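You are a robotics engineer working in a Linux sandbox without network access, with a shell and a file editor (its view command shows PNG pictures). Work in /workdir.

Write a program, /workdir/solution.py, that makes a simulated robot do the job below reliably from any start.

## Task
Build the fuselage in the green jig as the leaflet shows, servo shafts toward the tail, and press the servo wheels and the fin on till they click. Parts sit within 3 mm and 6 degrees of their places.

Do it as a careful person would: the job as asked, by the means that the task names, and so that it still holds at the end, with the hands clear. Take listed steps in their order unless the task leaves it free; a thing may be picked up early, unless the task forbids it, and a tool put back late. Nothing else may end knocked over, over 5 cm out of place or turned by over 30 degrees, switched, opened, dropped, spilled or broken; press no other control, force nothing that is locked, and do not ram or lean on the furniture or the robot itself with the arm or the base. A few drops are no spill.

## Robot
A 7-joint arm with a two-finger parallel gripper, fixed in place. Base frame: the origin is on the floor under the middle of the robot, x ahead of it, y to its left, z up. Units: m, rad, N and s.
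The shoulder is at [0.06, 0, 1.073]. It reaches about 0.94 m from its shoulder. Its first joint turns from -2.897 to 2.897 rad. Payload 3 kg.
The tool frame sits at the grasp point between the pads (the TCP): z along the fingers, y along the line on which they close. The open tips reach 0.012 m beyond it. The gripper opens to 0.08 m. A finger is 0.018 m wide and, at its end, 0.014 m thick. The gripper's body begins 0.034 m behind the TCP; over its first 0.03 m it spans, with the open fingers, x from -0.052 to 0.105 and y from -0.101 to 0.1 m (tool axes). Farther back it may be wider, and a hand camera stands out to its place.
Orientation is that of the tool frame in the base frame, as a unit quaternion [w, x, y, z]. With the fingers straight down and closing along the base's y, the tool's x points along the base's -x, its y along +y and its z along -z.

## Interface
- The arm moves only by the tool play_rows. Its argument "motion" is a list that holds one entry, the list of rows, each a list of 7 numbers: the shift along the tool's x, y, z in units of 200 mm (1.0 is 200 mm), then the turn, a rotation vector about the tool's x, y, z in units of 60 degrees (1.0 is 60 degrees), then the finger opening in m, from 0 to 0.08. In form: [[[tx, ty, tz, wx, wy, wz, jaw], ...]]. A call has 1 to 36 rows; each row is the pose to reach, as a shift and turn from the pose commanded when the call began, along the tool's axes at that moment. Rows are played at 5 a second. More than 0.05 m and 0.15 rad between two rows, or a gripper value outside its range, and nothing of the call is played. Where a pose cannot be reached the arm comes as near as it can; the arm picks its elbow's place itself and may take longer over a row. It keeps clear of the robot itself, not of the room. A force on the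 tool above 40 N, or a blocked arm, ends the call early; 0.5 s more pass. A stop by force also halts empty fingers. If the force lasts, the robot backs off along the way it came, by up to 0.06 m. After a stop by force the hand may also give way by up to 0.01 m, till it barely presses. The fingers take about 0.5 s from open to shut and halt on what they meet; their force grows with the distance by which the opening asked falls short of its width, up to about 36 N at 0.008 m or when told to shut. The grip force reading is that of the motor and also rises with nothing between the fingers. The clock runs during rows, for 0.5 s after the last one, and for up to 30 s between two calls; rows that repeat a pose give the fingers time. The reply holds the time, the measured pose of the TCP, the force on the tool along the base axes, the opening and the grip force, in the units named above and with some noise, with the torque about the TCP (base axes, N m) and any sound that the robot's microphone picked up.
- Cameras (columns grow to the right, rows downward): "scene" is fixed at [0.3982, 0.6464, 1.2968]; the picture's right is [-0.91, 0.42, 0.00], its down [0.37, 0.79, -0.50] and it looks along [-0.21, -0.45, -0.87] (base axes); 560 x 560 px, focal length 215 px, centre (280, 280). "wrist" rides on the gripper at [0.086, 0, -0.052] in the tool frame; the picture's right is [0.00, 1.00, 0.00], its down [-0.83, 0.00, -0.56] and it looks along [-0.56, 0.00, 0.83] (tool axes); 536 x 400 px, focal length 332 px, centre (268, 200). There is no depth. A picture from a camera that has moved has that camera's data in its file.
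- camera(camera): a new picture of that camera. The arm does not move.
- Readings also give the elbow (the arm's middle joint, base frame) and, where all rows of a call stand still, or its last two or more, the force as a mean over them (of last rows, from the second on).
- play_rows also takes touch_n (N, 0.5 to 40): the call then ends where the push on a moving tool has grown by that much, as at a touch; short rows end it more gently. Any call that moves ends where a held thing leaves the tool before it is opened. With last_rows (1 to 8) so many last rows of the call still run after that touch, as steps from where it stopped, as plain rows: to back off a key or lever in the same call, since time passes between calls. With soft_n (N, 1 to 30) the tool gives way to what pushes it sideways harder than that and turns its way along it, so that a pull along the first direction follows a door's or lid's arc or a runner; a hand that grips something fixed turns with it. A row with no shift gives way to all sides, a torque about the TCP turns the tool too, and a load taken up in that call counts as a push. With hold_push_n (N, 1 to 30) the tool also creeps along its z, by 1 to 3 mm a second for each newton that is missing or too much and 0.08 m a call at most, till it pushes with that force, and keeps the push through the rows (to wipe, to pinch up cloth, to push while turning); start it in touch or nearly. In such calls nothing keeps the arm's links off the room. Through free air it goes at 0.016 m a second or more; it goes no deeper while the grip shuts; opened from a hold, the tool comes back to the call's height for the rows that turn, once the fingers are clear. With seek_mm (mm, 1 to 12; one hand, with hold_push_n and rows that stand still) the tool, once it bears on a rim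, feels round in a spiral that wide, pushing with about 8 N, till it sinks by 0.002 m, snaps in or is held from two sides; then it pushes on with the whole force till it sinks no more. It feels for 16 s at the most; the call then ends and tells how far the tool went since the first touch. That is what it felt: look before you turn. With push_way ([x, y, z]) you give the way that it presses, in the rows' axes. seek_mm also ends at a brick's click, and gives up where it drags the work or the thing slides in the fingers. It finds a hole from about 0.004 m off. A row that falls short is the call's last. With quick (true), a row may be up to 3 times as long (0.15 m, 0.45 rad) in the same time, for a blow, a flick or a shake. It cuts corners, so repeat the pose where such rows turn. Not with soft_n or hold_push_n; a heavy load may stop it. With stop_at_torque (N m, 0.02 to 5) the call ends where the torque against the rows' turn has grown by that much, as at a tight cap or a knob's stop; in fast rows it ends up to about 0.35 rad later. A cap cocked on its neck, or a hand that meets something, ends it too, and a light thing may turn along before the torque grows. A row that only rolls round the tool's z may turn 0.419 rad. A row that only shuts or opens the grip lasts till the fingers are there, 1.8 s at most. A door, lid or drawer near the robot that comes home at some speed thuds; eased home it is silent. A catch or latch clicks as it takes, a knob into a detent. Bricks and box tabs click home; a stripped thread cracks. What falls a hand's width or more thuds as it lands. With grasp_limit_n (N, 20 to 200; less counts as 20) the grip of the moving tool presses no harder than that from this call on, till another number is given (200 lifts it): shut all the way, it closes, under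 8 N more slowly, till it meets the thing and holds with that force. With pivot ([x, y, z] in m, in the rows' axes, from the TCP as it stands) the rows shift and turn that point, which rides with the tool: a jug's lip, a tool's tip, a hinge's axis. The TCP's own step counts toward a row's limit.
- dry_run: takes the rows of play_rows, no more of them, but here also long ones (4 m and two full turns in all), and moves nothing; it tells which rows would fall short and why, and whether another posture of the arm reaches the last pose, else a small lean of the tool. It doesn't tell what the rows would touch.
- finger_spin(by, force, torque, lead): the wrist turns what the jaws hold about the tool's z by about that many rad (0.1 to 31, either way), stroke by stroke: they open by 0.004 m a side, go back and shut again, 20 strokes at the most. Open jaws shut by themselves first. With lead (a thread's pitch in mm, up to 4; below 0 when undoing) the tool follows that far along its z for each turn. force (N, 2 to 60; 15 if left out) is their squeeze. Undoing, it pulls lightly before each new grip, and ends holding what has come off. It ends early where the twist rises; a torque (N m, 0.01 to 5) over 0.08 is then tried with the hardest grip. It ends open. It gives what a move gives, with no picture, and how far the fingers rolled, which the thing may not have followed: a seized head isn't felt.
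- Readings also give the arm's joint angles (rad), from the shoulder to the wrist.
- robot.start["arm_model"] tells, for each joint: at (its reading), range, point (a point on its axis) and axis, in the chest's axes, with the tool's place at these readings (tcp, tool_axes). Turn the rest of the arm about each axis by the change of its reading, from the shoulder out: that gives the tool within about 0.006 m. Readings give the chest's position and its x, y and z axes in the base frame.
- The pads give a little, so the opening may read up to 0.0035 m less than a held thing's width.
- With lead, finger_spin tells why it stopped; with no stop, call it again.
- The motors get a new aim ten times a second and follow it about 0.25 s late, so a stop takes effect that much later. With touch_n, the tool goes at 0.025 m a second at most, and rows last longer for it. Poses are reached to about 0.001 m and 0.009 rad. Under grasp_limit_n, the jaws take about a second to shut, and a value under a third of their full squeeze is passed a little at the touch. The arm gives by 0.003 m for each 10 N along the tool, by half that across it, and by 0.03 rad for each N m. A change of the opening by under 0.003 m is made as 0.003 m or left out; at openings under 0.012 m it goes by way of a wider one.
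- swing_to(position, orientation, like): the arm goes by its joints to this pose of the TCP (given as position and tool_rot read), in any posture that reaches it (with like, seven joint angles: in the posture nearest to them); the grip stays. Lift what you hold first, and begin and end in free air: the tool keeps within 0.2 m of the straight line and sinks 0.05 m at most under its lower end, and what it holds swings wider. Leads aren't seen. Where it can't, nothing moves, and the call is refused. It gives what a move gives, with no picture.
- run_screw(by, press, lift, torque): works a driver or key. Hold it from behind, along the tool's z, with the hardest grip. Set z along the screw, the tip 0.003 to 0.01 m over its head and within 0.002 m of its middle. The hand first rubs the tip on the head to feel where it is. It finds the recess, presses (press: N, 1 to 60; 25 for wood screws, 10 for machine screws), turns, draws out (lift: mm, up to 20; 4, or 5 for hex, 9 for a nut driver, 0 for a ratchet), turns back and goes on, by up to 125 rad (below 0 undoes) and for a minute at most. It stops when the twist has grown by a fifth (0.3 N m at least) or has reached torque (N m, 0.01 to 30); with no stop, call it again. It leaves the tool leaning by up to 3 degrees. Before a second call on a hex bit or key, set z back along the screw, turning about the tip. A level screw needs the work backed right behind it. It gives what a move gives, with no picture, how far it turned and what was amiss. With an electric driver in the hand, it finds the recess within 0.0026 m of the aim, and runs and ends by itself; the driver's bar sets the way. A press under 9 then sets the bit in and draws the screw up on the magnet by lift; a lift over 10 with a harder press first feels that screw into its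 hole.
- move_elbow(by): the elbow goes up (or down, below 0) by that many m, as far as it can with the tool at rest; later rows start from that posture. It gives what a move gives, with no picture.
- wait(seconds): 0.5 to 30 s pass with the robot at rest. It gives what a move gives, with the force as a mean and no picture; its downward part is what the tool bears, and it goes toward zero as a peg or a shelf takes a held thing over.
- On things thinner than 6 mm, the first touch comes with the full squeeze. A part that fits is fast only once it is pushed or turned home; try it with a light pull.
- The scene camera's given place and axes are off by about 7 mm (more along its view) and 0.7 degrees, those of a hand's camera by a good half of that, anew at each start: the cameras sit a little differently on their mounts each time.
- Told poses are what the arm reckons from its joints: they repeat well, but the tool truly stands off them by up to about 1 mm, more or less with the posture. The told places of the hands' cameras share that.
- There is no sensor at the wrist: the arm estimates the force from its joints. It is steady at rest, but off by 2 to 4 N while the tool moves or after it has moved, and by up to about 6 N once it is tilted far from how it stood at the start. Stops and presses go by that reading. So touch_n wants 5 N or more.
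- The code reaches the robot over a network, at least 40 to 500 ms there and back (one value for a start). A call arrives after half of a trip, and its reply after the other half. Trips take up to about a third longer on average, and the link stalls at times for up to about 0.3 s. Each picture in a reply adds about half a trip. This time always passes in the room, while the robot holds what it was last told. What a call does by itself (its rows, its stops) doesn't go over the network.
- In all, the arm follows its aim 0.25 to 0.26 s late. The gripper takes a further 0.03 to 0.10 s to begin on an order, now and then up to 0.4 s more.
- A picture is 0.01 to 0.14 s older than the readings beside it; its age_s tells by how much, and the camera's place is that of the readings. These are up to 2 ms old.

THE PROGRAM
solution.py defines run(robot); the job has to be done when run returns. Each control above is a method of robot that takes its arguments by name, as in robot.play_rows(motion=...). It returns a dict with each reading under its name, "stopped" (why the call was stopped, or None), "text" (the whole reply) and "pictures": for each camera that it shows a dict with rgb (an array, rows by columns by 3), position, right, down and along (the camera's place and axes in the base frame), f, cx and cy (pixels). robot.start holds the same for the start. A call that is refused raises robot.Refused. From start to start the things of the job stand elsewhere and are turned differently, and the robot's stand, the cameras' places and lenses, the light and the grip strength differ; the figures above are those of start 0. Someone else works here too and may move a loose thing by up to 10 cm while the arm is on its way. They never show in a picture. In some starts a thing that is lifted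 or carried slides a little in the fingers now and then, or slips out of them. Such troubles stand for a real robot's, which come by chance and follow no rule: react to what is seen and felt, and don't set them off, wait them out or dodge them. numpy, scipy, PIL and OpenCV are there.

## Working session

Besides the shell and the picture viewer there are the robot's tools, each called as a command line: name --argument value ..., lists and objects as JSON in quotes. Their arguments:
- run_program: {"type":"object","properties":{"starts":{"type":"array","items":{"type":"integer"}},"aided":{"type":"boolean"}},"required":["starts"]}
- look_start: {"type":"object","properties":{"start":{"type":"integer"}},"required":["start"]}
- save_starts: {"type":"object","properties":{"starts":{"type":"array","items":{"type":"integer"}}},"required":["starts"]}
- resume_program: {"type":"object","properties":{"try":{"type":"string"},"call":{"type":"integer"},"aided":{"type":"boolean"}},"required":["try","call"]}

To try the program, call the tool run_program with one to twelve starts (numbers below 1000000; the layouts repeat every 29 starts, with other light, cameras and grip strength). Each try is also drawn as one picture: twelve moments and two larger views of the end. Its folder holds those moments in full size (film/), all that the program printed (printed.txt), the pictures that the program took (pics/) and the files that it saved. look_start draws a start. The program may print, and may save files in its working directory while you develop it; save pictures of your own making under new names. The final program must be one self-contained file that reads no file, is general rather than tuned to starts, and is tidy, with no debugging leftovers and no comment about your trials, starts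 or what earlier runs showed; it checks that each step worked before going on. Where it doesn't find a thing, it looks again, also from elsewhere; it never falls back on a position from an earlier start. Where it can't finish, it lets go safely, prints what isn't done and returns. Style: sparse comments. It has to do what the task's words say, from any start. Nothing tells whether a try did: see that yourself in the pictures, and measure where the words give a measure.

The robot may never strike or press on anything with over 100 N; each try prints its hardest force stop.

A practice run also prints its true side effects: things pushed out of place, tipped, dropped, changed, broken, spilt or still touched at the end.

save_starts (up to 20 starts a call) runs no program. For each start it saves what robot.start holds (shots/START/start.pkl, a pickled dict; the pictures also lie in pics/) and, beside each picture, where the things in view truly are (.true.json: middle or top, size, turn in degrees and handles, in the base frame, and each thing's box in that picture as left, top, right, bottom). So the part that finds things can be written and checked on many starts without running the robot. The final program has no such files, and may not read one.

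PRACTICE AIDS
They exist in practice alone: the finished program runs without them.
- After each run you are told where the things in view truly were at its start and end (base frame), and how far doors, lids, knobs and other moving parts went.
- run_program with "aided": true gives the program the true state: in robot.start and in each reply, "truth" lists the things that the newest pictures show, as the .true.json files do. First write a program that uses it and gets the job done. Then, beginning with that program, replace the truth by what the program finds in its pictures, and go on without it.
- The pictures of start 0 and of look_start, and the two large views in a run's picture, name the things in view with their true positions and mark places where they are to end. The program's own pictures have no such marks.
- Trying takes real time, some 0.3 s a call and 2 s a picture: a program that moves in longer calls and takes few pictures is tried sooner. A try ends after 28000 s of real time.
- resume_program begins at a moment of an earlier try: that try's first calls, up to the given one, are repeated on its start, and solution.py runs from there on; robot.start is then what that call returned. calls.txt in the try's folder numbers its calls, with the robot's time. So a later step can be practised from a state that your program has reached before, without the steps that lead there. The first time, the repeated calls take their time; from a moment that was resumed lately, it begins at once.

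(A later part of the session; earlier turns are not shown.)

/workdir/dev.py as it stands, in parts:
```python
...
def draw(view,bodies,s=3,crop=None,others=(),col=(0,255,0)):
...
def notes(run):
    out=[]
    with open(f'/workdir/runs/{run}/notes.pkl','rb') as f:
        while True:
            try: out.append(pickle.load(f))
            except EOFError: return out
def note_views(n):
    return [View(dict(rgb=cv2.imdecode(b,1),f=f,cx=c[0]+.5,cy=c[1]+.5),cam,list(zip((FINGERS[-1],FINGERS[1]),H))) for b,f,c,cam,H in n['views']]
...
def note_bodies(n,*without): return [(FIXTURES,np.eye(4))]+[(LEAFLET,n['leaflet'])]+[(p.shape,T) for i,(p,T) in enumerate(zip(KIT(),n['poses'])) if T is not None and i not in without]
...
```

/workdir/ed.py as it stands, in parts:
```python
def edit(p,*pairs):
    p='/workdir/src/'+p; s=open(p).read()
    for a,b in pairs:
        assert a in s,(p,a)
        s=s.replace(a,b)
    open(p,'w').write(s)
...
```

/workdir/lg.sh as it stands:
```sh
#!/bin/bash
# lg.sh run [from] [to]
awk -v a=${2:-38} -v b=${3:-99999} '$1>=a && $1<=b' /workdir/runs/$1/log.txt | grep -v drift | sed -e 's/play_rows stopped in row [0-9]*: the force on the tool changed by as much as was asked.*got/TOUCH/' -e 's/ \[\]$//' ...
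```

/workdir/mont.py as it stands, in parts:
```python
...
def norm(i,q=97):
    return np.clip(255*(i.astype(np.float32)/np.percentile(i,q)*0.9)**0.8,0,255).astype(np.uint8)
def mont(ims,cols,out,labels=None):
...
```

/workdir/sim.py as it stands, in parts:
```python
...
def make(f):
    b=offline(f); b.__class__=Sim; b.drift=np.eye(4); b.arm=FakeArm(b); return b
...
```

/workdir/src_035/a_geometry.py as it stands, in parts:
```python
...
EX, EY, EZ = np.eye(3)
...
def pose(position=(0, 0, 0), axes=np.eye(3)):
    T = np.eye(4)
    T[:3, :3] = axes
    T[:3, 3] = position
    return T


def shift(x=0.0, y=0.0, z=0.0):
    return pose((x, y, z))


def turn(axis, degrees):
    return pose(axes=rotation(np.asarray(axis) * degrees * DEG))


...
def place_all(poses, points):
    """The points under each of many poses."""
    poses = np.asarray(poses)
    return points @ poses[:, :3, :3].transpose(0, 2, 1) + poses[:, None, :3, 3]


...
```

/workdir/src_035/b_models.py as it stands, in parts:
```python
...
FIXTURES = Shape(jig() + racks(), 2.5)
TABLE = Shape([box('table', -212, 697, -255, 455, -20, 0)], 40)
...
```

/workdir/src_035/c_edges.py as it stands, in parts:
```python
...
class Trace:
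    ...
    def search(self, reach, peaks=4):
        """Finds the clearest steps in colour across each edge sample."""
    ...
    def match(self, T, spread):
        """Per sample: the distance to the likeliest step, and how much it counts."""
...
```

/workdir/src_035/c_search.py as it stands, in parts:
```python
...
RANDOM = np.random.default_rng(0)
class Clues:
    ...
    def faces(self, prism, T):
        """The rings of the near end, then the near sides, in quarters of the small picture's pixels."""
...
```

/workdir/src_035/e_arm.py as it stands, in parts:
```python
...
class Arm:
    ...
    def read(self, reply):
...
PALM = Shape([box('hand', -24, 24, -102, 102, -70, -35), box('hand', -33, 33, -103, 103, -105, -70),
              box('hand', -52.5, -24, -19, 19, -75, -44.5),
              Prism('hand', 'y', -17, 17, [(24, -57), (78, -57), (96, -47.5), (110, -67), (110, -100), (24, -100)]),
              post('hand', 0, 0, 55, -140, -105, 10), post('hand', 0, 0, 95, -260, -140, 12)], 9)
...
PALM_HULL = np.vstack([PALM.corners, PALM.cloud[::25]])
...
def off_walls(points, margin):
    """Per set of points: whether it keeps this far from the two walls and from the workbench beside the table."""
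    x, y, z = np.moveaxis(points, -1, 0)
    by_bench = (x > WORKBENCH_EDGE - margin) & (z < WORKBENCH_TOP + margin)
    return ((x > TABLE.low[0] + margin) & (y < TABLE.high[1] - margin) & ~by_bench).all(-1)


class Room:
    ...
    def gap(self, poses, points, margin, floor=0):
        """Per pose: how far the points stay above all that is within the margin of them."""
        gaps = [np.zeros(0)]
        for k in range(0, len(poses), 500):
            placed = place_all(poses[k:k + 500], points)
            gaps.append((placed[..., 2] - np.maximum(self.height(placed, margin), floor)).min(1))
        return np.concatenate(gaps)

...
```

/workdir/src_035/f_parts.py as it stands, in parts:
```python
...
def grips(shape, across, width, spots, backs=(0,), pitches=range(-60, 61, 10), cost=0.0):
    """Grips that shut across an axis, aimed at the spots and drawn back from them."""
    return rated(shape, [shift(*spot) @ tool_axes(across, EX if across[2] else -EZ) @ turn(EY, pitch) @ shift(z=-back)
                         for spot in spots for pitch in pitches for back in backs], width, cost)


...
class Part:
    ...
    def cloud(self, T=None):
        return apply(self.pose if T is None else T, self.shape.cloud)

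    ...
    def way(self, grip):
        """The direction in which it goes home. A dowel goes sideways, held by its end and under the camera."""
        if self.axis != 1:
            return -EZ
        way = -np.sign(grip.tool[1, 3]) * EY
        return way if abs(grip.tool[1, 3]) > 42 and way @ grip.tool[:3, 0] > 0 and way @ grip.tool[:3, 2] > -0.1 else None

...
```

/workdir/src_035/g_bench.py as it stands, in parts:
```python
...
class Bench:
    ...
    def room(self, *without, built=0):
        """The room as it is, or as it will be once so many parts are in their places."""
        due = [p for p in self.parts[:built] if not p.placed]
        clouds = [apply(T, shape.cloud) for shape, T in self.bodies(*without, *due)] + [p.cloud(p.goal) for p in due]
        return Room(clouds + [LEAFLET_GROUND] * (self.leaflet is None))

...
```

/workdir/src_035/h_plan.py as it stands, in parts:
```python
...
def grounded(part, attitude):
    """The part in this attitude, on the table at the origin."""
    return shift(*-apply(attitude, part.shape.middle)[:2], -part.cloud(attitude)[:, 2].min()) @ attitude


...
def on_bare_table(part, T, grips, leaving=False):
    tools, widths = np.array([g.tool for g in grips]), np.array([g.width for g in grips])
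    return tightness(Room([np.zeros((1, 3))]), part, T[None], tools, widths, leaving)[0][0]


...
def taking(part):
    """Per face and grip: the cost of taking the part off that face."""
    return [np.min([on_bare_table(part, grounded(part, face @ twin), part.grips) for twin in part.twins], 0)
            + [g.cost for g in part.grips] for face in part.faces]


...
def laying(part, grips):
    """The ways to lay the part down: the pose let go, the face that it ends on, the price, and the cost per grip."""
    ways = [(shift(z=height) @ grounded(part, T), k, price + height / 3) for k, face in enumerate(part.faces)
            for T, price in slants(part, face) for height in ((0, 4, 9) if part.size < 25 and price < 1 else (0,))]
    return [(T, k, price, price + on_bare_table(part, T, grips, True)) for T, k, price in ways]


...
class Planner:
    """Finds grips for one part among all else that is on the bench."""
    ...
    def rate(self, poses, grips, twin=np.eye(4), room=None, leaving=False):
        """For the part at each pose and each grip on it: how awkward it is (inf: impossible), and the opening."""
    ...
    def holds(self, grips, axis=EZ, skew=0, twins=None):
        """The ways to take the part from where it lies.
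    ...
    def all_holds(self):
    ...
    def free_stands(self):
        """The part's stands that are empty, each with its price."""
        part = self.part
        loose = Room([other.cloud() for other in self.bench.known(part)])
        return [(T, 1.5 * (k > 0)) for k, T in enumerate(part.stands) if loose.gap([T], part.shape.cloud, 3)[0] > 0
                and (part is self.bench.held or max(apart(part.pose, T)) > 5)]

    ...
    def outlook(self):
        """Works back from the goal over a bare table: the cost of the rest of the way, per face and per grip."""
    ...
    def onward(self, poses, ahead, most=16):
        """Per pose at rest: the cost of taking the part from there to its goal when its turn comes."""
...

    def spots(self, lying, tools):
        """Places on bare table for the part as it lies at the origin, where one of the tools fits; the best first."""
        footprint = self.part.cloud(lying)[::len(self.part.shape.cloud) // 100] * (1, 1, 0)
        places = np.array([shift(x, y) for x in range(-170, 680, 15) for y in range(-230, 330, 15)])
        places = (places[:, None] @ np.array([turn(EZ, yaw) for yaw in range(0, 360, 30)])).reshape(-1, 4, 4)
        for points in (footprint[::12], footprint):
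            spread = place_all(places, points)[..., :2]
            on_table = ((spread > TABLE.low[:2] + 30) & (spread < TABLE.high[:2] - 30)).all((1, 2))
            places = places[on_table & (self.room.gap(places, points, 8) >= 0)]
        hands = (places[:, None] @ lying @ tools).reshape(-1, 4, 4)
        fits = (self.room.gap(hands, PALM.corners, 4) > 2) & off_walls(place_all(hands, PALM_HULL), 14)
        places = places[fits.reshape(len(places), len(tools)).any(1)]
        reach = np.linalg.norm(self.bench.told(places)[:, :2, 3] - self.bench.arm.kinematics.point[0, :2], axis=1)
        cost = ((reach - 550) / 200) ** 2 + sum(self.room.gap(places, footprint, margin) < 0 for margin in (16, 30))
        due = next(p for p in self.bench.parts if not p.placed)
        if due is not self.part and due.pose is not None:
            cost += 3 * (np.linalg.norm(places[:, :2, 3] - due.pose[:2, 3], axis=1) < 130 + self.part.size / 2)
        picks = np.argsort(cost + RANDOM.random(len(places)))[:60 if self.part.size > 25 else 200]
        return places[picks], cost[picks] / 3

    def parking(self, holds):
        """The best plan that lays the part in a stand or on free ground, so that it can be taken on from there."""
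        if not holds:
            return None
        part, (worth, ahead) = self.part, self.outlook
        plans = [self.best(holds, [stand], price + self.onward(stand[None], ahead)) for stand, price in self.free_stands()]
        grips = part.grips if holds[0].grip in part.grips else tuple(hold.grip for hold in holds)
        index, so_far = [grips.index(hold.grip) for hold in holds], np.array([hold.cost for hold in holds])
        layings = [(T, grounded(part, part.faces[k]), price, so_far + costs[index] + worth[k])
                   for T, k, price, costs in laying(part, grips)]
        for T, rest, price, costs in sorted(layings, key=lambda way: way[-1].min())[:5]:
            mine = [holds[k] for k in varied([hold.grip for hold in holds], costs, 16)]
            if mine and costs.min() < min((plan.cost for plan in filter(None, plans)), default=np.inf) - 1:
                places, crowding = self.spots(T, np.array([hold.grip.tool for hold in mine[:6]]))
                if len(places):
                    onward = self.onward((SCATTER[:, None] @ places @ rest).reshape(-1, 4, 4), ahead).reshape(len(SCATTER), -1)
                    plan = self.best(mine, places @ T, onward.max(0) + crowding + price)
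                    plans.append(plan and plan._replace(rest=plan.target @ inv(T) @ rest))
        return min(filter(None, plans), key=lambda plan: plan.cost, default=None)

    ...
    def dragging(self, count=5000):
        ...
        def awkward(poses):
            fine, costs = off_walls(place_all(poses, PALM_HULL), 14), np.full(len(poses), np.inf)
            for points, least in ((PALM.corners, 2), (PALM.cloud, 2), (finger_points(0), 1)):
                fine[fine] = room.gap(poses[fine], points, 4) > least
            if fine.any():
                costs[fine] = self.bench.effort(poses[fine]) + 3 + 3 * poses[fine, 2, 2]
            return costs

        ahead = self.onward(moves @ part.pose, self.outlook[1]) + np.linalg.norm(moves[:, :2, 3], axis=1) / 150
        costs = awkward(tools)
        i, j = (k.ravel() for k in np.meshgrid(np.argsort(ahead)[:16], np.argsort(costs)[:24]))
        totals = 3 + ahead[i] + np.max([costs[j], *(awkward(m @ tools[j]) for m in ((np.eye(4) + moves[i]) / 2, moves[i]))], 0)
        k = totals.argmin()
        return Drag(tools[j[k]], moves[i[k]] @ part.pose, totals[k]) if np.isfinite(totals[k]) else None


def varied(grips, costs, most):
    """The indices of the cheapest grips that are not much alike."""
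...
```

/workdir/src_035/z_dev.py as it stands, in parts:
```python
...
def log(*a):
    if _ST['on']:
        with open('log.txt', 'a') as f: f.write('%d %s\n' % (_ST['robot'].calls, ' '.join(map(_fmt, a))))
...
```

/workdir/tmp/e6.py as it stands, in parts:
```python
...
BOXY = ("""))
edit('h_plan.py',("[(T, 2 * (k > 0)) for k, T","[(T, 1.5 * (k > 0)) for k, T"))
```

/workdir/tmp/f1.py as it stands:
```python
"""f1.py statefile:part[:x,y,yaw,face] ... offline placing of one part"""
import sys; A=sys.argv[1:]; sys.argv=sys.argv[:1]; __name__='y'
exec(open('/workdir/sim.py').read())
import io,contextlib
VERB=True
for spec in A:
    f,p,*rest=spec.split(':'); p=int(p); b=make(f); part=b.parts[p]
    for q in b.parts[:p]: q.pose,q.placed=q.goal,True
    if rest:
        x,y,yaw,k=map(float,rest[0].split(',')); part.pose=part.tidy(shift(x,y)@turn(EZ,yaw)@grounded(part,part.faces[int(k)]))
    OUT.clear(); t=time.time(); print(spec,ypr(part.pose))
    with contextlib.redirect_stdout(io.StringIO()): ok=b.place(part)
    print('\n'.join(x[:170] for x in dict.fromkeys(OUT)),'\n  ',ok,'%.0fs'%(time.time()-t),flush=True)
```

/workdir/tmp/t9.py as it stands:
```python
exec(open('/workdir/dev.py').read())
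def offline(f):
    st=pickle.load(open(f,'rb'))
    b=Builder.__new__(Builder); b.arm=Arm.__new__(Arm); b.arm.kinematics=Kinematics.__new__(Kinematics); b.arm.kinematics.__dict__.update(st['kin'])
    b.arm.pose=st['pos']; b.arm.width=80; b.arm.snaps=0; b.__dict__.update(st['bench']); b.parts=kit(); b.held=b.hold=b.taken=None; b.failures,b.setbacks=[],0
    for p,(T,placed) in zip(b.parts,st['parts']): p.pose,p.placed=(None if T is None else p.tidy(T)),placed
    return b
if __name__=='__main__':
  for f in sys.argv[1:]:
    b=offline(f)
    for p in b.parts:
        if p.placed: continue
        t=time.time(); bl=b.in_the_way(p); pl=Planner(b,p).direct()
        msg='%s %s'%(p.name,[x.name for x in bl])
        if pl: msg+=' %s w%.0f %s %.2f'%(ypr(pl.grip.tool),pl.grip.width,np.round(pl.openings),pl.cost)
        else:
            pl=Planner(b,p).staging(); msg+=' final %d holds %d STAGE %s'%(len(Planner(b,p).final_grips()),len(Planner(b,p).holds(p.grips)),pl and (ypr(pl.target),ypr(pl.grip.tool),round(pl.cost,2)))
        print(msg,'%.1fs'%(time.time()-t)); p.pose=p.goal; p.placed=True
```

```bash
cd /workdir; cat > tmp/d1.py <<'E'
import sys; A=sys.argv[1:]; sys.argv=sys.argv[:1]; __name__='y'
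exec(open('/workdir/sim.py').read())
for f in A:
    b=make(f); part=b.parts[3]; print(f,ypr(part.pose)); P=Planner(b,part)
    worth,ahead=P.outlook; print('worth',np.round(worth,1))
    H=P.all_holds(); print(len(H),'holds',sorted((round(h.cost,1),ypr(h.grip.tool)) for h in H)[:3])
    print('onward here',P.onward(part.pose[None],ahead))
    for T,price in P.free_stands():
        c=P.rate([T],part.grips,leaving=True)[0][0]; c0=P.rate([T],part.grips)[0][0]
        print(' stand',ypr(T),price,P.onward(T[None],ahead))
        for k,g in enumerate(part.grips):
            if g.width>50 and np.isfinite(c0[k]) and np.isfinite(min(t[k] for t in taking(part))): print('    ',ypr(g.tool),'g %.1f there %.1f %.1f'%(g.cost,c0[k],c[k]),'take',[round(t[k],1) for t in taking(part)],'ahead %.1f'%ahead[k],[round(h.cost,1) for h in H if h.grip is g and not h.rough])
E
export OMP_NUM_THREADS=1 PYTHONWARNINGS=ignore; python3 tmp/d1.py runs/035_start171/state0221.pkl runs/035_start174/state0314.pkl 2>&1 | cut -c1-200; ls runs/035_start174/ | grep state03; sed -n '/def follow/,/def swing/p' src/e_arm.py
```

```text
runs/035_start171/state0221.pkl (-147.5 -185.0 1.5 | 0.0 90.0 0.0)
worth [11.5 11.5]
34 holds [(np.float64(4.4), '(-11.1 0.0 47.5 | 180.0 -90.0 0.0)'), (np.float64(4.4), '(11.1 0.0 47.5 | 0.0 -90.0 0.0)'), (np.float64(4.6), '(-11.1 0.0 57.0 | 180.0 -90.0 0.0)')]
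onward here [18.32317103]
 stand (321.0 105.0 4.0 | 90.0 0.0 0.0) 0.0 [2.7178845]
     (-13.7 0.0 60.4 | 180.0 40.0 180.0) g 5.1 there 3.4 3.4 take [np.float64(7.5), np.float64(7.5)] ahead 6.1 []
 stand (180.0 0.0 5.0 | 0.0 0.0 0.0) 1.5 [2.7178845]
     (13.7 0.0 60.4 | 0.0 40.0 180.0) g 5.1 there 1.7 1.7 take [np.float64(7.5), np.float64(7.5)] ahead 2.0 []
     (13.9 0.0 59.1 | 0.0 45.0 180.0) g 5.1 there 2.1 2.1 take [np.float64(7.1), np.float64(7.1)] ahead 2.4 []
     (14.1 0.0 57.8 | 0.0 50.0 180.0) g 5.0 there 2.5 2.5 take [np.float64(6.7), np.float64(6.7)] ahead 6.7 []
     (14.0 0.0 55.2 | 180.0 -60.0 180.0) g 5.0 there 3.4 3.4 take [np.float64(6.1), np.float64(6.1)] ahead 7.5 []
 stand (270.0 0.0 5.0 | 0.0 0.0 0.0) 1.5 [2.7178845]
     (-14.0 0.0 55.2 | 0.0 -60.0 180.0) g 5.0 there 3.2 3.2 take [np.float64(6.1), np.float64(6.1)] ahead 7.5 []
     (14.0 0.0 55.2 | 180.0 -60.0 180.0) g 5.0 there 3.3 3.3 take [np.float64(6.1), np.float64(6.1)] ahead 7.5 []
Traceback (most recent call last):
  File "/workdir/tmp/d1.py", line 4, in <module>
    b=make(f); part=b.parts[3]; print(f,ypr(part.pose)); P=Planner(b,part)
  File "<string>", line 47, in make
  File "<string>", line 3, in offline
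FileNotFoundError: [Errno 2] No such file or directory: 'runs/035_start174/state0314.pkl'
state0311.pkl
state0329.pkl
state0346.pkl
state0362.pkl
state0386.pkl
    def follow_aim(self, aim):
        """Rows count from the commanded pose, about which the arm comes to rest with some play."""
        lost = self.stopped or (np.array(apart(aim, self.pose)) > (1.4, 0.6)).any()
        self.aim = self.pose if lost else nudged(aim, 0.15 * difference(aim, self.pose))

    def reaches(self, poses):
        picks = np.unique(np.linspace(0, len(poses) - 1, 30).round().astype(int))
        try:
            return 'would fall short' not in self.robot.dry_run(motion=[self.rows([poses[i] for i in picks])])['text']
        except self.robot.Refused:
            return False

    def follow(self, path, pace=40, **options):
        """Moves through the poses, with up to pace mm a row. Tells whether nothing stopped it."""
        path = list(path)
        while path:
            rows, here = [], self.aim
            while path and len(rows) < 34 and apart(self.aim, here)[1] < 140:
                step = difference(here, path[0])
                n = math.ceil(max(np.linalg.norm(step[:3]) / pace, np.linalg.norm(step[3:]) / min(0.13, pace / 200), 1e-6))
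                here = nudged(here, step / n)
                rows.append(here)
                if n == 1:
                    path.pop(0)
            self.play(rows + rows[-1:] * (not options), **options)
            if self.stopped:
                return False
        return True

    def set_jaw(self, mm, **options):
        self.jaw = float(np.clip(mm, 0, 80))
        self.play([self.aim] * 3, **options)

    def rest(self, seconds=0.5):
        self.read(self.robot.wait(seconds=seconds))

    def swing(self, goal, joints):
```

```bash
cd /workdir; cat > tmp/d2.py <<'E'
import sys; A=sys.argv[1:]; sys.argv=sys.argv[:1]; __name__='y'
exec(open('/workdir/sim.py').read())
for f in A:
    b=make(f); part=b.parts[3]; print(f,ypr(part.pose)); P=Planner(b,part)
    worth,ahead=P.outlook
    rest=grounded(part,part.faces[0]); footprint=part.cloud(rest)[::len(part.shape.cloud)//100]*(1,1,0)
    places = np.array([shift(x, y) for x in range(-170, 680, 15) for y in range(-230, 330, 15)])
    places = (places[:, None] @ np.array([turn(EZ, yaw) for yaw in range(0, 360, 30)])).reshape(-1, 4, 4)
    spread = place_all(places, footprint)[..., :2]
    places=places[((spread > TABLE.low[:2] + 30) & (spread < TABLE.high[:2] - 30)).all((1, 2)) & (P.room.gap(places, footprint, 8) >= 0)]
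    print(len(places),'places'); t=time.time()
    tot=taking(part)[0]+ahead
    for k in np.argsort(tot)[:12]:
        g=part.grips[k]
        for tw in part.twins:
            if not np.isfinite(on_bare_table(part,rest@tw,[g])[0]): continue
            hands=places@rest@tw@g.tool
            fit=(P.later.gap(hands,PALM.corners,4)>2)&off_walls(place_all(hands,PALM_HULL),14)
            c=P.rate(places[fit]@rest,[g],tw,P.later)[0][:,0] if fit.any() else np.array([np.inf])
            print(ypr(g.tool),'%.1f'%tot[k],'corners',fit.sum(),'ok',np.isfinite(c).sum(),'best %.1f'%c.min(),'%.1fs'%(time.time()-t))
E
export OMP_NUM_THREADS=1 PYTHONWARNINGS=ignore; python3 tmp/d2.py runs/035_start171/state0221.pkl runs/035_start174/state0311.pkl 2>&1 | cut -c1-200
```

```text
runs/035_start171/state0221.pkl (-147.5 -185.0 1.5 | 0.0 90.0 0.0)
2479 places
(13.7 0.0 60.4 | 0.0 40.0 180.0) 9.5 corners 90 ok 0 best inf 0.0s
(13.9 0.0 59.1 | 0.0 45.0 180.0) 9.5 corners 176 ok 2 best 3.9 0.1s
(14.1 0.0 57.8 | 0.0 50.0 180.0) 13.5 corners 239 ok 11 best 1.7 0.2s
(-14.0 0.0 55.2 | 0.0 -60.0 180.0) 13.6 corners 313 ok 15 best 1.1 0.3s
(-13.7 0.0 60.4 | 180.0 40.0 180.0) 13.6 corners 90 ok 0 best inf 0.3s
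(14.0 0.0 55.2 | 180.0 -60.0 180.0) 13.6 corners 313 ok 15 best 1.1 0.4s
(-11.1 0.0 47.5 | 0.0 90.0 0.0) 16.3 corners 906 ok 183 best 0.4 0.7s
(11.1 0.0 47.5 | -180.0 90.0 0.0) 16.3 corners 906 ok 183 best 0.4 1.0s
(-11.1 0.0 47.5 | 180.0 -90.0 0.0) 16.3 corners 877 ok 146 best 0.4 1.3s
(11.1 0.0 47.5 | 0.0 -90.0 0.0) 16.3 corners 877 ok 146 best 0.4 1.6s
(-11.1 0.0 57.0 | 0.0 90.0 0.0) 16.4 corners 921 ok 148 best 0.4 1.9s
(11.1 0.0 57.0 | -180.0 90.0 0.0) 16.4 corners 921 ok 148 best 0.4 2.2s
runs/035_start174/state0311.pkl (430.0 137.5 1.5 | 90.0 -90.0 0.0)
1294 places
(13.7 0.0 60.4 | 0.0 40.0 180.0) 9.6 corners 19 ok 0 best inf 0.0s
(13.9 0.0 59.1 | 0.0 45.0 180.0) 9.6 corners 45 ok 1 best 2.4 0.0s
(-14.0 0.0 55.2 | 0.0 -60.0 180.0) 13.4 corners 90 ok 9 best 1.5 0.1s
(-13.7 0.0 60.4 | 180.0 40.0 180.0) 13.4 corners 19 ok 0 best inf 0.1s
(14.1 0.0 57.8 | 0.0 50.0 180.0) 13.7 corners 93 ok 8 best 1.7 0.1s
(14.0 0.0 55.2 | 180.0 -60.0 180.0) 13.9 corners 90 ok 9 best 1.5 0.2s
(-13.9 0.0 59.1 | 180.0 45.0 180.0) 14.2 corners 45 ok 1 best 2.4 0.2s
(-11.1 0.0 47.5 | 0.0 90.0 0.0) 16.3 corners 302 ok 15 best 0.4 0.3s
(11.1 0.0 47.5 | -180.0 90.0 0.0) 16.3 corners 302 ok 15 best 0.4 0.4s
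(-11.1 0.0 47.5 | 180.0 -90.0 0.0) 16.4 corners 315 ok 16 best 0.4 0.5s
(11.1 0.0 47.5 | 0.0 -90.0 0.0) 16.4 corners 315 ok 16 best 0.4 0.6s
(-11.1 0.0 57.0 | 0.0 90.0 0.0) 16.4 corners 340 ok 14 best 0.4 0.7s
```

```bash
cd /workdir; cat > tmp/e.py <<'E'
from ed import *
edit('h_plan.py',("""    def spots(self, lying, tools):
        \"\"\"Places on bare table for the part as it lies at the origin, where one of the tools fits; the best first.\"\"\"
""","""    def spots(self, lying, tools, awkward=None):
        \"\"\"Places on bare table for the part as it lies at the origin, where one of the tools fits; the best first.

        If it comes to rest in an awkward pose, the few places are picked where it can be taken from that.
        \"\"\"
"""),
("""        picks = np.argsort(cost + RANDOM.random(len(places)))[:60 if self.part.size > 25 else 200]
""","""        ahead = 3 * self.onward(places @ awkward, self.outlook[1], 6) if awkward is not None and len(places) else 0
        picks = np.argsort(cost + ahead + RANDOM.random(len(places)))[:60 if self.part.size > 25 else 200]
"""),
("""        layings = [(T, grounded(part, part.faces[k]), price, so_far + costs[index] + worth[k])
                   for T, k, price, costs in laying(part, grips)]
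        for T, rest, price, costs in sorted(layings, key=lambda way: way[-1].min())[:5]:
            mine = [holds[k] for k in varied([hold.grip for hold in holds], costs, 16)]
""","""        layings = [(T, k, price, so_far + costs[index] + worth[k]) for T, k, price, costs in laying(part, grips)]
        for T, face, price, costs in sorted(layings, key=lambda way: way[-1].min())[:5]:
            mine, rest = [holds[k] for k in varied([hold.grip for hold in holds], costs, 16)], grounded(part, part.faces[face])
"""),
("""                places, crowding = self.spots(T, np.array([hold.grip.tool for hold in mine[:6]]))
""","""                tools = np.array([hold.grip.tool for hold in mine[:6]])
                places, crowding = self.spots(T, tools, rest if worth[face] > 8 else None)
"""),
("""        ahead = self.onward(moves @ part.pose, self.outlook[1]) + np.linalg.norm(moves[:, :2, 3], axis=1) / 150
""","""        here, *ahead = self.onward(np.array([np.eye(4), *moves]) @ part.pose, self.outlook[1])
        ahead = np.where(ahead < here - 2, ahead + np.linalg.norm(moves[:, :2, 3], axis=1) / 150, np.inf)
"""))
E
PYTHONPATH=. python3 tmp/e.py; cat > tmp/d3.py <<'E'
import sys; A=sys.argv[1:]; sys.argv=sys.argv[:1]; __name__='y'
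exec(open('/workdir/sim.py').read())
b=make('lay/3.pkl')
for p in b.parts: print(p.name,np.round(Planner(b,p).outlook[0],1))
E
export OMP_NUM_THREADS=1 PYTHONWARNINGS=ignore; python3 tmp/d3.py & python3 tmp/f1.py runs/035_start171/state0221.pkl:3 runs/035_start174/state0311.pkl:3 $(ls runs/035_start181/state02[4-9]*.pkl | head -1):3; wait
```

```text
runs/035_start171/state0221.pkl:3 (-147.5 -185.0 1.5 | 0.0 90.0 0.0)
   aside window former (-177.1 -35.0 11.9|180.0 82.0 180.0) (-12.1 0.0 57.0|180.0 -90.0 0.0) 58.40 72.40 72.40 False None 4.91 22.75
   aside window former (180.0 0.0 5.0|0.0 0.0 0.0) (14.1 0.0 57.8|0.0 50.0 180.0) 58.40 72.40 72.40 False None 7.13 13.85
   plan window former (90.0 0.0 5.0|0.0 0.0 0.0) (0.0 -22.0 61.0|90.0 0.0 180.0) 3 17.00 17.00 False None 0.66 0.72 
   True 36s
runs/035_start174/state0311.pkl:3 (430.0 137.5 1.5 | 90.0 -90.0 0.0)
   aside window former (456.2 222.5 1.5|-60.0 90.0 0.0) (-11.1 0.0 57.0|180.0 -90.0 0.0) 58.40 72.40 72.40 False None 4.82 22.47
   aside window former (270.0 0.0 5.0|0.0 0.0 0.0) (-14.0 0.0 55.2|0.0 -60.0 180.0) 58.40 72.40 72.40 False None 6.71 13.97
   plan window former (90.0 0.0 5.0|0.0 0.0 0.0) (0.0 -22.0 61.0|90.0 0.0 180.0) 3 17.00 17.00 False None 0.66 0.72 
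   True 27s
battery [ 2.7  6.7  6.7  6.6  6.6 12.4]
receiver [ 2.6  8.5  8.5  6.8  6.8 12.6]
firewall [18.4 18.4]
window former [11.7 11.7]
forked former [11.8 11.8]
low former [18.8 18.8]
side [ 2.9 11.4 18. ]
side [ 3.1 18.3 18.2]
boom [ 2.8 11.9 11.9]
servo plate [3.4]
servo [ 3.4 11.1 11.1]
servo [ 3.4 11.1 11.1]
servo wheel [ 3.   3.8  6.5 15.4]
servo wheel [ 3.   3.8  6.6 15.5]
dowel [7.8]
dowel [inf]
hatch [ 2.3 11.  17.7]
tailplane [3.4]
fin [ 2.5  8.6 11.4]
runs/035_start181/state0251.pkl:3 (-113.8 -62.5 1.5 | -60.0 90.0 0.0)
   aside window former (-80.0 -162.5 1.5|90.0 90.0 0.0) (-11.1 0.0 47.5|0.0 90.0 0.0) 58.40 72.40 72.40 False None 4.38 21.09
   aside window former (270.0 0.0 5.0|0.0 0.0 0.0) (-14.0 0.0 55.2|0.0 -60.0 180.0) 58.40 72.40 72.40 False None 6.14 13.64
   plan window former (90.0 0.0 5.0|0.0 0.0 0.0) (0.0 22.0 61.0|-90.0 0.0 180.0) 3 17.00 17.00 False None 0.66 0.72 
   True 43s
```

```bash
cd /workdir; W=190 ./lg.sh 035_start168 270 369 | grep -v "!!" | tail -42; W=190 ./lg.sh 035_start174 440 640 | grep "forked\|gripped\|down"
```

```text
271 find low former (209.1 104.8 2.9|-89.9 -.7 0) .59 .62 .84 2
271 plan low former (270.0 0 5.0|0 0 0) (0 22.0 45.0|-90.0 0 180.0) 3 17.00 17.00 False None .64 .70
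278 pre-grasp .51 .60 [0 -.3 .1|-.1 .5 -.2]
280 down False False 48.32 [-1.4, -1.4, 1.7] [0 -.2 0|.1 -.1 .1]
282 gripped 2.20 3 [-1.4, -1.4, 1.6] [0 -.1 -.2|.1 -.1 .1]
285 DROP low former (239.2 41.5 40.8|-39.3 -.1 .1) from 40.80
289 TROUBLE the low former slipped out of the fingers 
291 ===== 5 low former clock 506.30 cpu 52.40 real 456.55
298 find low former (227.1 81.8 3.3|90.4 -65.3 19.5) .54 .90 .90 2
305 find low former (226.9 81.7 4.3|88.9 -65.6 21.3) .52 .92 .89 2
305 aside low former (379.8 0 16.8|0 34.0 0) (-13.7 0 43.4|180.0 40.0 180.0) 58.40 72.40 72.40 True None 9.02 18.29
311 pre-grasp .60 .95 [-.3 -.1 .2|.1 -1.4 -.7]
313 down False False 33.56 [-.2, .2, 2.3] [0 -.1 -.3|0 .1 .2]
315 gripped .00 58.40 [-.5, .7, 2.2] [-.1 -.1 .2|.1 0 .2]
316 TROUBLE the grip on the low former failed 
318 ===== 5 low former clock 546.90 cpu 57.70 real 479.57
328 find low former (252.5 88.4 5.7|93.2 -72.0 17.5) .61 .91 .97 2
334 find low former (252.6 88.3 7.4|90.4 -74.6 20.5) .61 .92 .98 2
334 aside low former (379.8 0 16.8|0 34.0 0) (-11.1 0 47.5|180.0 -90.0 0) 58.40 72.40 72.40 True None 7.82 20.10
340 pre-grasp .59 .90 [-.4 .1 .6|-.1 0 -.1]
342 down True True 28.91 [-.9, -1.9, 1.4] [0 .1 -1.1|.2 .2 -.2]
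345 gripped .00 58.40 [-.2, -.9, 4.2] [.6 .9 2.3|-.2 .4 -.1]
346 TROUBLE the grip on the low former failed 
348 ===== 5 low former clock 593.70 cpu 61.88 real 509.23
355 find low former (254.0 92.1 7.3|-93.5 75.0 -14.0) .37 .90 .73 2
355 aside low former (379.8 0 16.8|0 34.0 0) (-14.1 0 40.8|0 -50.0 180.0) 58.40 64.40 72.40 True None 10.71 20.21
362 pre-grasp .56 .81 [.7 .7 0|1.2 -.7 .7]
364 down False False 30.92 [-1.5, .2, 4.6] [-.2 -.1 .5|.4 0 0]
366 gripped .00 58.40 [.2, -.6, 7.7] [.7 .5 2.4|-.1 -.2 .1]
367 TROUBLE the grip on the low former failed 
368 FAILED low former
369 ===== 6 side clock 629.40 cpu 64.94 real 542.12
441 ===== 4 forked former clock 910.00 cpu 175.41 real 819.97
451 find forked former (-14.9 104.8 3.7|-90.0 -.2 .1) .72 .75 1.02 2
451 plan forked former (180.0 0 5.0|0 0 0) (0 22.0 55.0|90.0 10.0 180.0) 3 17.00 17.00 False None .77 .91
458 down False False 58.84 [-1.1, -2.6, -2.3] [-.1 -.1 .1|0 0 -.1]
460 gripped 2.70 3 [-1.4, -2.9, -2.0] [-.1 -.1 .3|0 0 -.1]
463 DROP forked former (154.4 63.3 70.7|0 -.1 .1) from 70.67
467 TROUBLE the forked former slipped out of the fingers 
468 ===== 4 forked former clock 961.70 cpu 177.50 real 851.29
479 find forked former (154.8 107.1 50.6|-.9 -.2 -109.5) .65 .68 .92 2
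486 find forked former (154.6 106.9 50.9|-.9 -.4 -109.2) .73 .78 1.05 2
486 aside forked former (227.5 -110.0 30.8|90.0 40.0 90.0) (0 43.3 29.9|90.0 -80.0 0) 3 17.00 25.00 False None 4.35 29.43
495 down False False 81.73 [-1.7, -1.3, -1.1] [-.2 .2 -.3|.2 0 .1]
497 gripped 2.30 3 [-1.9, -.8, -.1] [-.3 .2 .2|0 .1 0]
505 set down [1.5 -1.1 .3|-.3 0 -.3]
509 ===== 4 forked former clock 1046.70 cpu 192.31 real 931.67
522 find forked former (226.6 -99.8 1.5|153.0 -89.9 28.3) .59 .93 .97 2
522 aside forked former (440.2 0 16.8|180.0 34.0 0) (-14.5 0 52.6|0 -70.0 180.0) 58.40 72.40 72.40 True None 13.87 20.65
531 down True True 17.16 [.3, -1.3, -.6] [.3 .4 1.1|-.3 -.1 0]
534 gripped .00 58.40 [.8, -2.0, -1.2] [1.0 -.1 1.2|.1 .1 -.1]
535 TROUBLE the grip on the forked former failed 
537 ===== 4 forked former clock 1103.30 cpu 204.56 real 969.26
546 find forked former (226.4 -100.3 1.5|-37.4 89.9 -38.9) .60 .91 .96 2
546 aside forked former (440.2 0 16.8|180.0 34.0 0) (-14.0 0 51.4|180.0 75.0 180.0) 58.40 72.40 72.40 True None 13.49 20.70
553 down True True 17.27 [-1.3, -1.8, .4] [-.5 -.8 1.4|0 0 .1]
556 gripped .00 58.40 [-1.4, -1.9, -1.0] [-.8 -.3 2.5|-.1 0 .1]
557 TROUBLE the grip on the forked former failed 
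559 ===== 4 forked former clock 1148.20 cpu 215.91 real 998.66
566 find forked former (226.5 -100.7 1.5|15.5 89.9 14.0) .60 .93 .98 2
566 aside forked former (257.5 -110.0 1.5|180.0 -90.0 0) (11.1 -29.0 43.5|90.0 0 -90.0) 63.00 77.00 72.00 False None 5.45 22.18
573 down True True 12.39 [-.8, -2.0, .2] [.5 .1 -.4|.1 0 0]
576 gripped 62.70 63.00 [-1.1, -2.4, -.6] [.1 0 .7|.1 0 0]
584 set down [.1 .1 -.4|-.1 .1 0]
587 ===== 4 forked former clock 1211.80 cpu 228.72 real 1045.01
594 find forked former (256.7 -110.0 1.5|173.7 -89.8 6.4) .60 .93 .98 2
594 aside forked former (440.2 0 16.8|180.0 34.0 0) (-13.5 0 52.6|0 -70.0 180.0) 58.40 72.40 72.40 False None 5.67 12.45
603 down True True 14.56 [-1.8, -1.2, .3] [-.3 .2 -.3|0 .1 -.2]
606 gripped 57.00 58.40 [-.9, -.5, -.3] [0 .3 .6|.2 .1 -.2]
614 set down [1.8 -.9 -2.4|-.2 -.2 -.1]
618 ===== 4 forked former clock 1276.30 cpu 233.74 real 1084.18
627 find forked former (450.1 .3 17.1|180.0 45.1 .2) .66 .89 1.02 2
627 plan forked former (180.0 0 5.0|0 0 0) (0 0 67.0|0 20.0 180.0) 58.40 72.40 72.40 False None 4.52 4.91
635 down False False 64.79 [.1, -3.4, 1.2] [-.2 .1 0|-.1 .1 -.3]
637 gripped 57.80 58.40 [.1, -3.2, 1.2] [-.2 .1 0|-.1 .1 -.3]
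```

```bash
cd /workdir; cat > tmp/r1.py <<'E'
import glob,re,collections
S=collections.defaultdict(list)
for f in sorted(glob.glob('runs/03[1-9]_*/log.txt')+glob.glob('runs/029*/log.txt')):
    L=open(f).read().split('\n'); last=None
    for k,l in enumerate(L):
        if ' find ' in l: last=l
        m=re.match(r'(\d+) (aside|plan) ([a-z ]+) \(.*\) \((.*)\) ([\d.]+) ([\d.]+) ([\d.]+) (True|False) (\S+|\[.*\]) ([\d.]+) ([\d.]+)$',l)
        if not m: continue
        nxt=[]
        for x in L[k+1:]:
            if '=====' in x: break
            nxt.append(x)
        t='\n'.join(nxt); g=re.search(r'gripped ([\d.]+)',t)
        r='GRIP' if 'grip on' in t else 'MET' if 'met something' in t else 'ok' if g else '?'
        if r=='ok' and 'slipped' in t and 'DROP' not in t: r='slip'
        if m[8]=='True' or r in('GRIP','MET'): S[m[3],m[8]].append('%s:%s:%s %s w%s c%s %s'%(f[5:8],f[14:-8],m[1],r,m[5],m[10],re.search(r'\|(.*?)\)',last)[1]))
for k,v in sorted(S.items()):
    print(k,collections.Counter(x.split()[1] for x in v))
    if 'former' in k[0] or k[0] in('firewall','servo plate') or k[1]=='False':
        for x in v: print('    ',x)
E
python3 tmp/r1.py
```

```text
('battery', 'True') Counter({'ok': 2})
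('boom', 'True') Counter({'ok': 1})
('firewall', 'False') Counter({'GRIP': 2, 'MET': 1})
     033:140:334 GRIP w36 c4.78 118.0 89.8 -152.2
     033:142:316 MET w36 c5.13 169.5 89.8 -38.9
     035:169:224 GRIP w58.40 c9.09 86.7 75.1 157.1
('firewall', 'True') Counter({'ok': 7, 'GRIP': 1})
     033:136:218 GRIP w58.40 c8.46 -89.7 65.4 0.5
     033:136:246 ok w59.00 c1.13 -88.2 71.4 -7.2
     033:136:274 ok w59.00 c1.97 109.1 89.8 169.4
     033:136:304 ok w56.00 c1.33 -105.4 89.9 -44.9
     033:136:334 ok w59.00 c1.44 -105.6 89.7 -45.0
     033:136:364 ok w56.00 c1.47 -130.7 89.8 -70.4
     033:136:396 ok w56.00 c1.46 -110.9 89.7 -50.1
     033:136:426 ok w56.00 c1.32 -103.3 89.8 -42.6
('forked former', 'True') Counter({'GRIP': 3})
     033:138:409 GRIP w58.40 c8.58 -150.9 85.2 59.4
     035:174:522 GRIP w58.40 c13.87 153.0 -89.9 28.3
     035:174:546 GRIP w58.40 c13.49 -37.4 89.9 -38.9
('low former', 'False') Counter({'GRIP': 2, 'MET': 1})
     033:137:528 MET w3 c0.64 -90.0 -0.5 -0.0
     035:167:473 GRIP w58.40 c4.61 179.9 35.0 -0.1
     035:167:494 GRIP w58.40 c5.26 0.0 -35.6 -0.1
('low former', 'True') Counter({'GRIP': 3})
     035:168:305 GRIP w58.40 c9.02 88.9 -65.6 21.3
     035:168:334 GRIP w58.40 c7.82 90.4 -74.6 20.5
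     035:168:355 GRIP w58.40 c10.71 -93.5 75.0 -14.0
('receiver', 'True') Counter({'ok': 1})
('servo', 'False') Counter({'GRIP': 1})
     035:173:815 GRIP w22.80 c1.43 11.7 -0.1 0.1
('servo', 'True') Counter({'ok': 2})
('servo plate', 'True') Counter({'GRIP': 4, 'ok': 1})
     033:138:695 GRIP w52 c3.00 -74.4 3.2 -11.8
     033:140:1125 ok w52 c4.13 -39.5 -0.0 0.0
     033:142:806 GRIP w52 c6.26 -27.7 -0.0 0.0
     035:167:780 GRIP w52 c3.54 -74.3 3.3 -11.8
     035:169:612 GRIP w52 c7.15 -39.6 -0.1 -0.0
('servo wheel', 'False') Counter({'GRIP': 1})
     035:181:1109 GRIP w21 c0.98 5.6 -0.0 -0.0
('servo wheel', 'True') Counter({'ok': 7, 'GRIP': 1, '?': 1})
('side', 'True') Counter({'ok': 2})
('window former', 'True') Counter({'ok': 5, 'GRIP': 1})
     033:137:458 ok w58.40 c7.87 -140.5 -89.8 -9.2
     033:140:643 ok w59.00 c2.86 -172.6 -89.9 82.7
     033:140:684 ok w26.00 c1.79 -157.4 89.6 20.9
     033:140:718 GRIP w58.40 c10.41 -164.3 -89.8 -15.6
     033:140:799 ok w59.00 c2.94 -89.6 -89.8 -0.4
     035:167:226 ok w58.40 c6.06 -93.5 87.8 -140.4
```

```bash
cd /workdir; W=190 ./lg.sh 035_start167 395 545 | grep -v "!!\|firm\|pushed\|base"; W=190 ./lg.sh 035_start173 800 832
```

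```text
402 find low former (235.3 60.7 14.2|85.8 -73.2 -67.6) .60 .79 .91 2
409 find low former (234.8 60.4 15.2|89.0 -73.3 -70.7) .65 .76 .95 2
409 aside low former (-107.1 -89.0 8.3|120.0 82.0 180.0) (-13.0 0 45.6|0 75.0 0) 58.40 64.40 72.40 False None 6.49 27.94
416 pre-grasp .55 .72 [-.2 .2 .2|-.2 -.2 -.2]
418 down False False 33.58 [-3.5, -2.7, 6.8] [.7 -.7 1.6|-.4 .1 .3]
420 gripped 57.30 58.40 [-1.1, -2.7, 5.0] [-.1 .4 .8|0 -.1 0]
426 in hand False [-1.2 -.2 -.1|-.5 -1.1 -.3]
428 set down [1.6 .1 -.3|0 .1 -.1]
431 ===== 5 low former clock 830.70 cpu 96.56 real 750.75
442 find low former (-107.8 -87.0 1.6|159.1 90.0 -140.4) .53 .94 .91 2
442 aside low former (440.2 0 16.8|180.0 34.0 0) (-11.1 0 47.5|180.0 -90.0 0) 58.40 72.40 72.40 False None 5.01 17.10
447 pre-grasp .55 .93 [-.7 -.2 .4|-.1 .8 -.1]
449 down True True 13.16 [-1.0, -.7, 3.8] [.4 -.1 .5|-.1 0 -.1]
452 gripped 57.30 58.40 [-1.4, -.6, -.2] [.3 -.3 1.4|-.2 .1 -.1]
458 in hand False [-.1 -.1 -.5|-.1 -.4 0]
460 set down [.3 .3 -.6|.3 -.1 .1]
464 ===== 5 low former clock 905.10 cpu 100.38 real 791.93
473 find low former (441.1 -.5 16.4|179.9 35.0 -.1) .68 .92 1.05 2
473 plan low former (270.0 0 5.0|0 0 0) (2.7 0 48.5|0 20.0 180.0) 58.40 80.00 67.40 False None 4.61 5.60
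479 pre-grasp .66 .94 [-.2 0 -.1|-.2 1.5 .3]
481 down False False 57.39 [-2.6, 1.1, 2.3] [-.3 .5 -.1|-.1 -.1 -.2]
483 gripped 76.90 58.40 [-2.0, .2, 1.9] [-.5 .4 0|.2 .1 0]
484 TROUBLE the grip on the low former failed 
486 ===== 5 low former clock 937.20 cpu 101.57 real 808.03
494 find low former (441.5 -.6 16.9|0 -35.6 -.1) .61 .92 .97 2
494 plan low former (270.0 0 5.0|0 0 0) (2.7 0 48.5|180.0 -20.0 180.0) 58.40 80.00 67.40 False None 5.26 6.24
500 pre-grasp .63 .62 [-.6 .2 -.1|.1 .8 0]
502 down False False 58.01 [-2.2, -1.1, 1.8] [.4 0 .1|-.2 .1 .1]
504 gripped 67.60 58.40 [-2.1, -1.3, 1.8] [.5 .1 .1|-.2 .1 .1]
505 TROUBLE the grip on the low former failed 
507 ===== 5 low former clock 966.60 cpu 102.69 real 821.93
515 find low former (444.4 -4.6 16.9|0 -39.3 -.2) .54 .90 .90 2
515 plan low former (270.0 0 5.0|0 0 0) (13.9 0 42.1|180.0 -45.0 180.0) 58.40 72.40 72.40 False None 5.15 7.09
520 pre-grasp .69 .78 [-.1 .2 -.1|.2 .2 0]
522 down False False 58.32 [-1.3, -.3, 1.2] [-.2 -.1 -.1|0 0 -.2]
524 gripped 57.00 58.40 [-1.7, -.4, 1.0] [-.2 .1 -.1|0 0 -.2]
530 in hand False [.1 0 .1|.2 .3 -.1]
533 in hand False [.2 -.1 .1|.2 .3 -.1]
534 lined up [.3 -.3 0|-.1 .1 .1]
535 centre [-.4, .1, 0]
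545 check low former .67 .87 [.1 .2 -.3|.1 .3 .1]
807 check servo .38 .73 [.2 .4 -.2|-.2 -.7 .1]
808 ===== 11 servo clock 1464.50 cpu 149.17 real 1171.55
815 find servo (642.6 78.6 20.0|11.7 -.1 .1) .39 .60 .63 2
815 plan servo (225.0 -17.0 62.0|0 0 0) (0 -3.8 15.3|-90.0 20.0 180.0) 22.80 36.80 31.80 False None 1.43 4.00
820 pre-grasp .38 .59 [0 .9 -.3|-.1 .2 -.4]
822 down False False 35.34 [-.1, .4, -.8] [.2 .2 -.2|0 .1 -.1]
824 gripped 26.20 22.80 [0, .5, -.4] [.4 .2 0|0 .1 -.1]
825 TROUBLE the grip on the servo failed 
827 ===== 11 servo clock 1492.50 cpu 150.84 real 1187.77
```

```bash
cd /workdir; cat > tmp/v1.py <<'E'
exec(open('/workdir/dev.py').read())
r=sys.argv[1]; cs=[int(c) for c in sys.argv[2].split(',')]; ims=[];lab=[]
for n in notes(r):
    if n['call'] in cs:
        for v in note_views(n)[:int(sys.argv[3]) if len(sys.argv)>3 else 2]:
            ims.append(draw(v,note_bodies(n)[2:]+[(FIXTURES,np.eye(4))],1)); lab.append('%s %d'%(n['label'],n['call']))
mont(ims,3,'/workdir/tmp/a.png',lab)
E
python3 tmp/v1.py 035_start167 473,479; sed -n 1,45p src/b_models.py
```

```text
# ---------------------------------------------------------------- the kit

SLOTS = (0, 90, 180, 270)
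DOWEL_HOLES = (-28, 28)


def jig():
    slots = [rect(x - 2.9, x + 2.9, -20, 20) for x in SLOTS]
    return [Prism('green', 'z', 0, 16, rect(-30, 500, -52, 52), slots),
            *[box('floor', x + 4, x + 86, -28.5, 28.5, 16, 19) for x in SLOTS[:3]],
            Prism('black', 'z', 19, 28, rect(7, 83, -18, 18), [rect(13.2, 76.8, -11.8, 11.8)]),
            Prism('black', 'z', 19, 28, rect(115, 155, -15, 15), [rect(121.2, 148.8, -8.8, 8.8)]),
            Prism('green', 'x', 402, 418, mirrored([(20, 16), (20, 47), (7.4, 47), (5.4, 44), (5.4, 38)])),
            box('green', 453, 477, -12, 12, 16, 38, 0.8)]


def racks():
    def block(*size):
        return box('rack', *size, 0.8)

    def cradle(x0, x1, y, wide, gap, top, floor):
        outline = mirrored([(wide, 4), (wide, top), (gap, top), (gap, floor)])
        return Prism('rack', 'x', x0, x1, np.add(outline, (y, 0)))

    solids = [block(-65, 370, 87, 123, 0, 4), block(380, 440, -135, -65, 0, 4), block(535, 665, -185, 150, 0, 4)]
    for x in (-15, 97, 209, 321):
        solids += [block(x - 38, x + 38, 95, 103.1, 4, 14), block(x - 38, x + 38, 106.9, 115, 4, 14)]
    for x in (35, 205):
        solids += [block(x - 8, x + 8, -215, -78, 0, 4), cradle(x - 8, x + 8, -98, 14, 6, 26, 20)]
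        solids += [cradle(x - 8, x + 8, y, 13, 2, 20, 6) for y in (-198, -153)]
    solids += [cradle(x, x + 8, y, 11, 3.4, 20, 16) for x in (380, 432) for y in (-120, -80)]
    solids += [block(x - 4, x + 4, -220, -150, 0, 12) for x in (365, 455)]
    solids += [block(x - 3, x + 3, -10, 50, 4, 14) for x in (582, 618)]
    for x in (570, 632):
        solids += [Prism('rack', 'z', 4, 12, rect(x - 17, x + 17, -173.5, -150.5),
                         [rect(x - 12.2, x + 12.2, -168.7, -155.3)]),
                   post('rack', x, -112, 6, 4, 12, 16), post('rack', x, -112, 1.6, 12, 16, 8)]
    return solids


def former(height, paint='wood', cut=(), holes=()):
    half = [(18, 0), (18, 12), (39, 12), (39, 37), (34.5, 37), (32.8, 33), (32.8, 24), (29.2, 24),
            (29.2, height - 5), (26.7, height), *cut]
```

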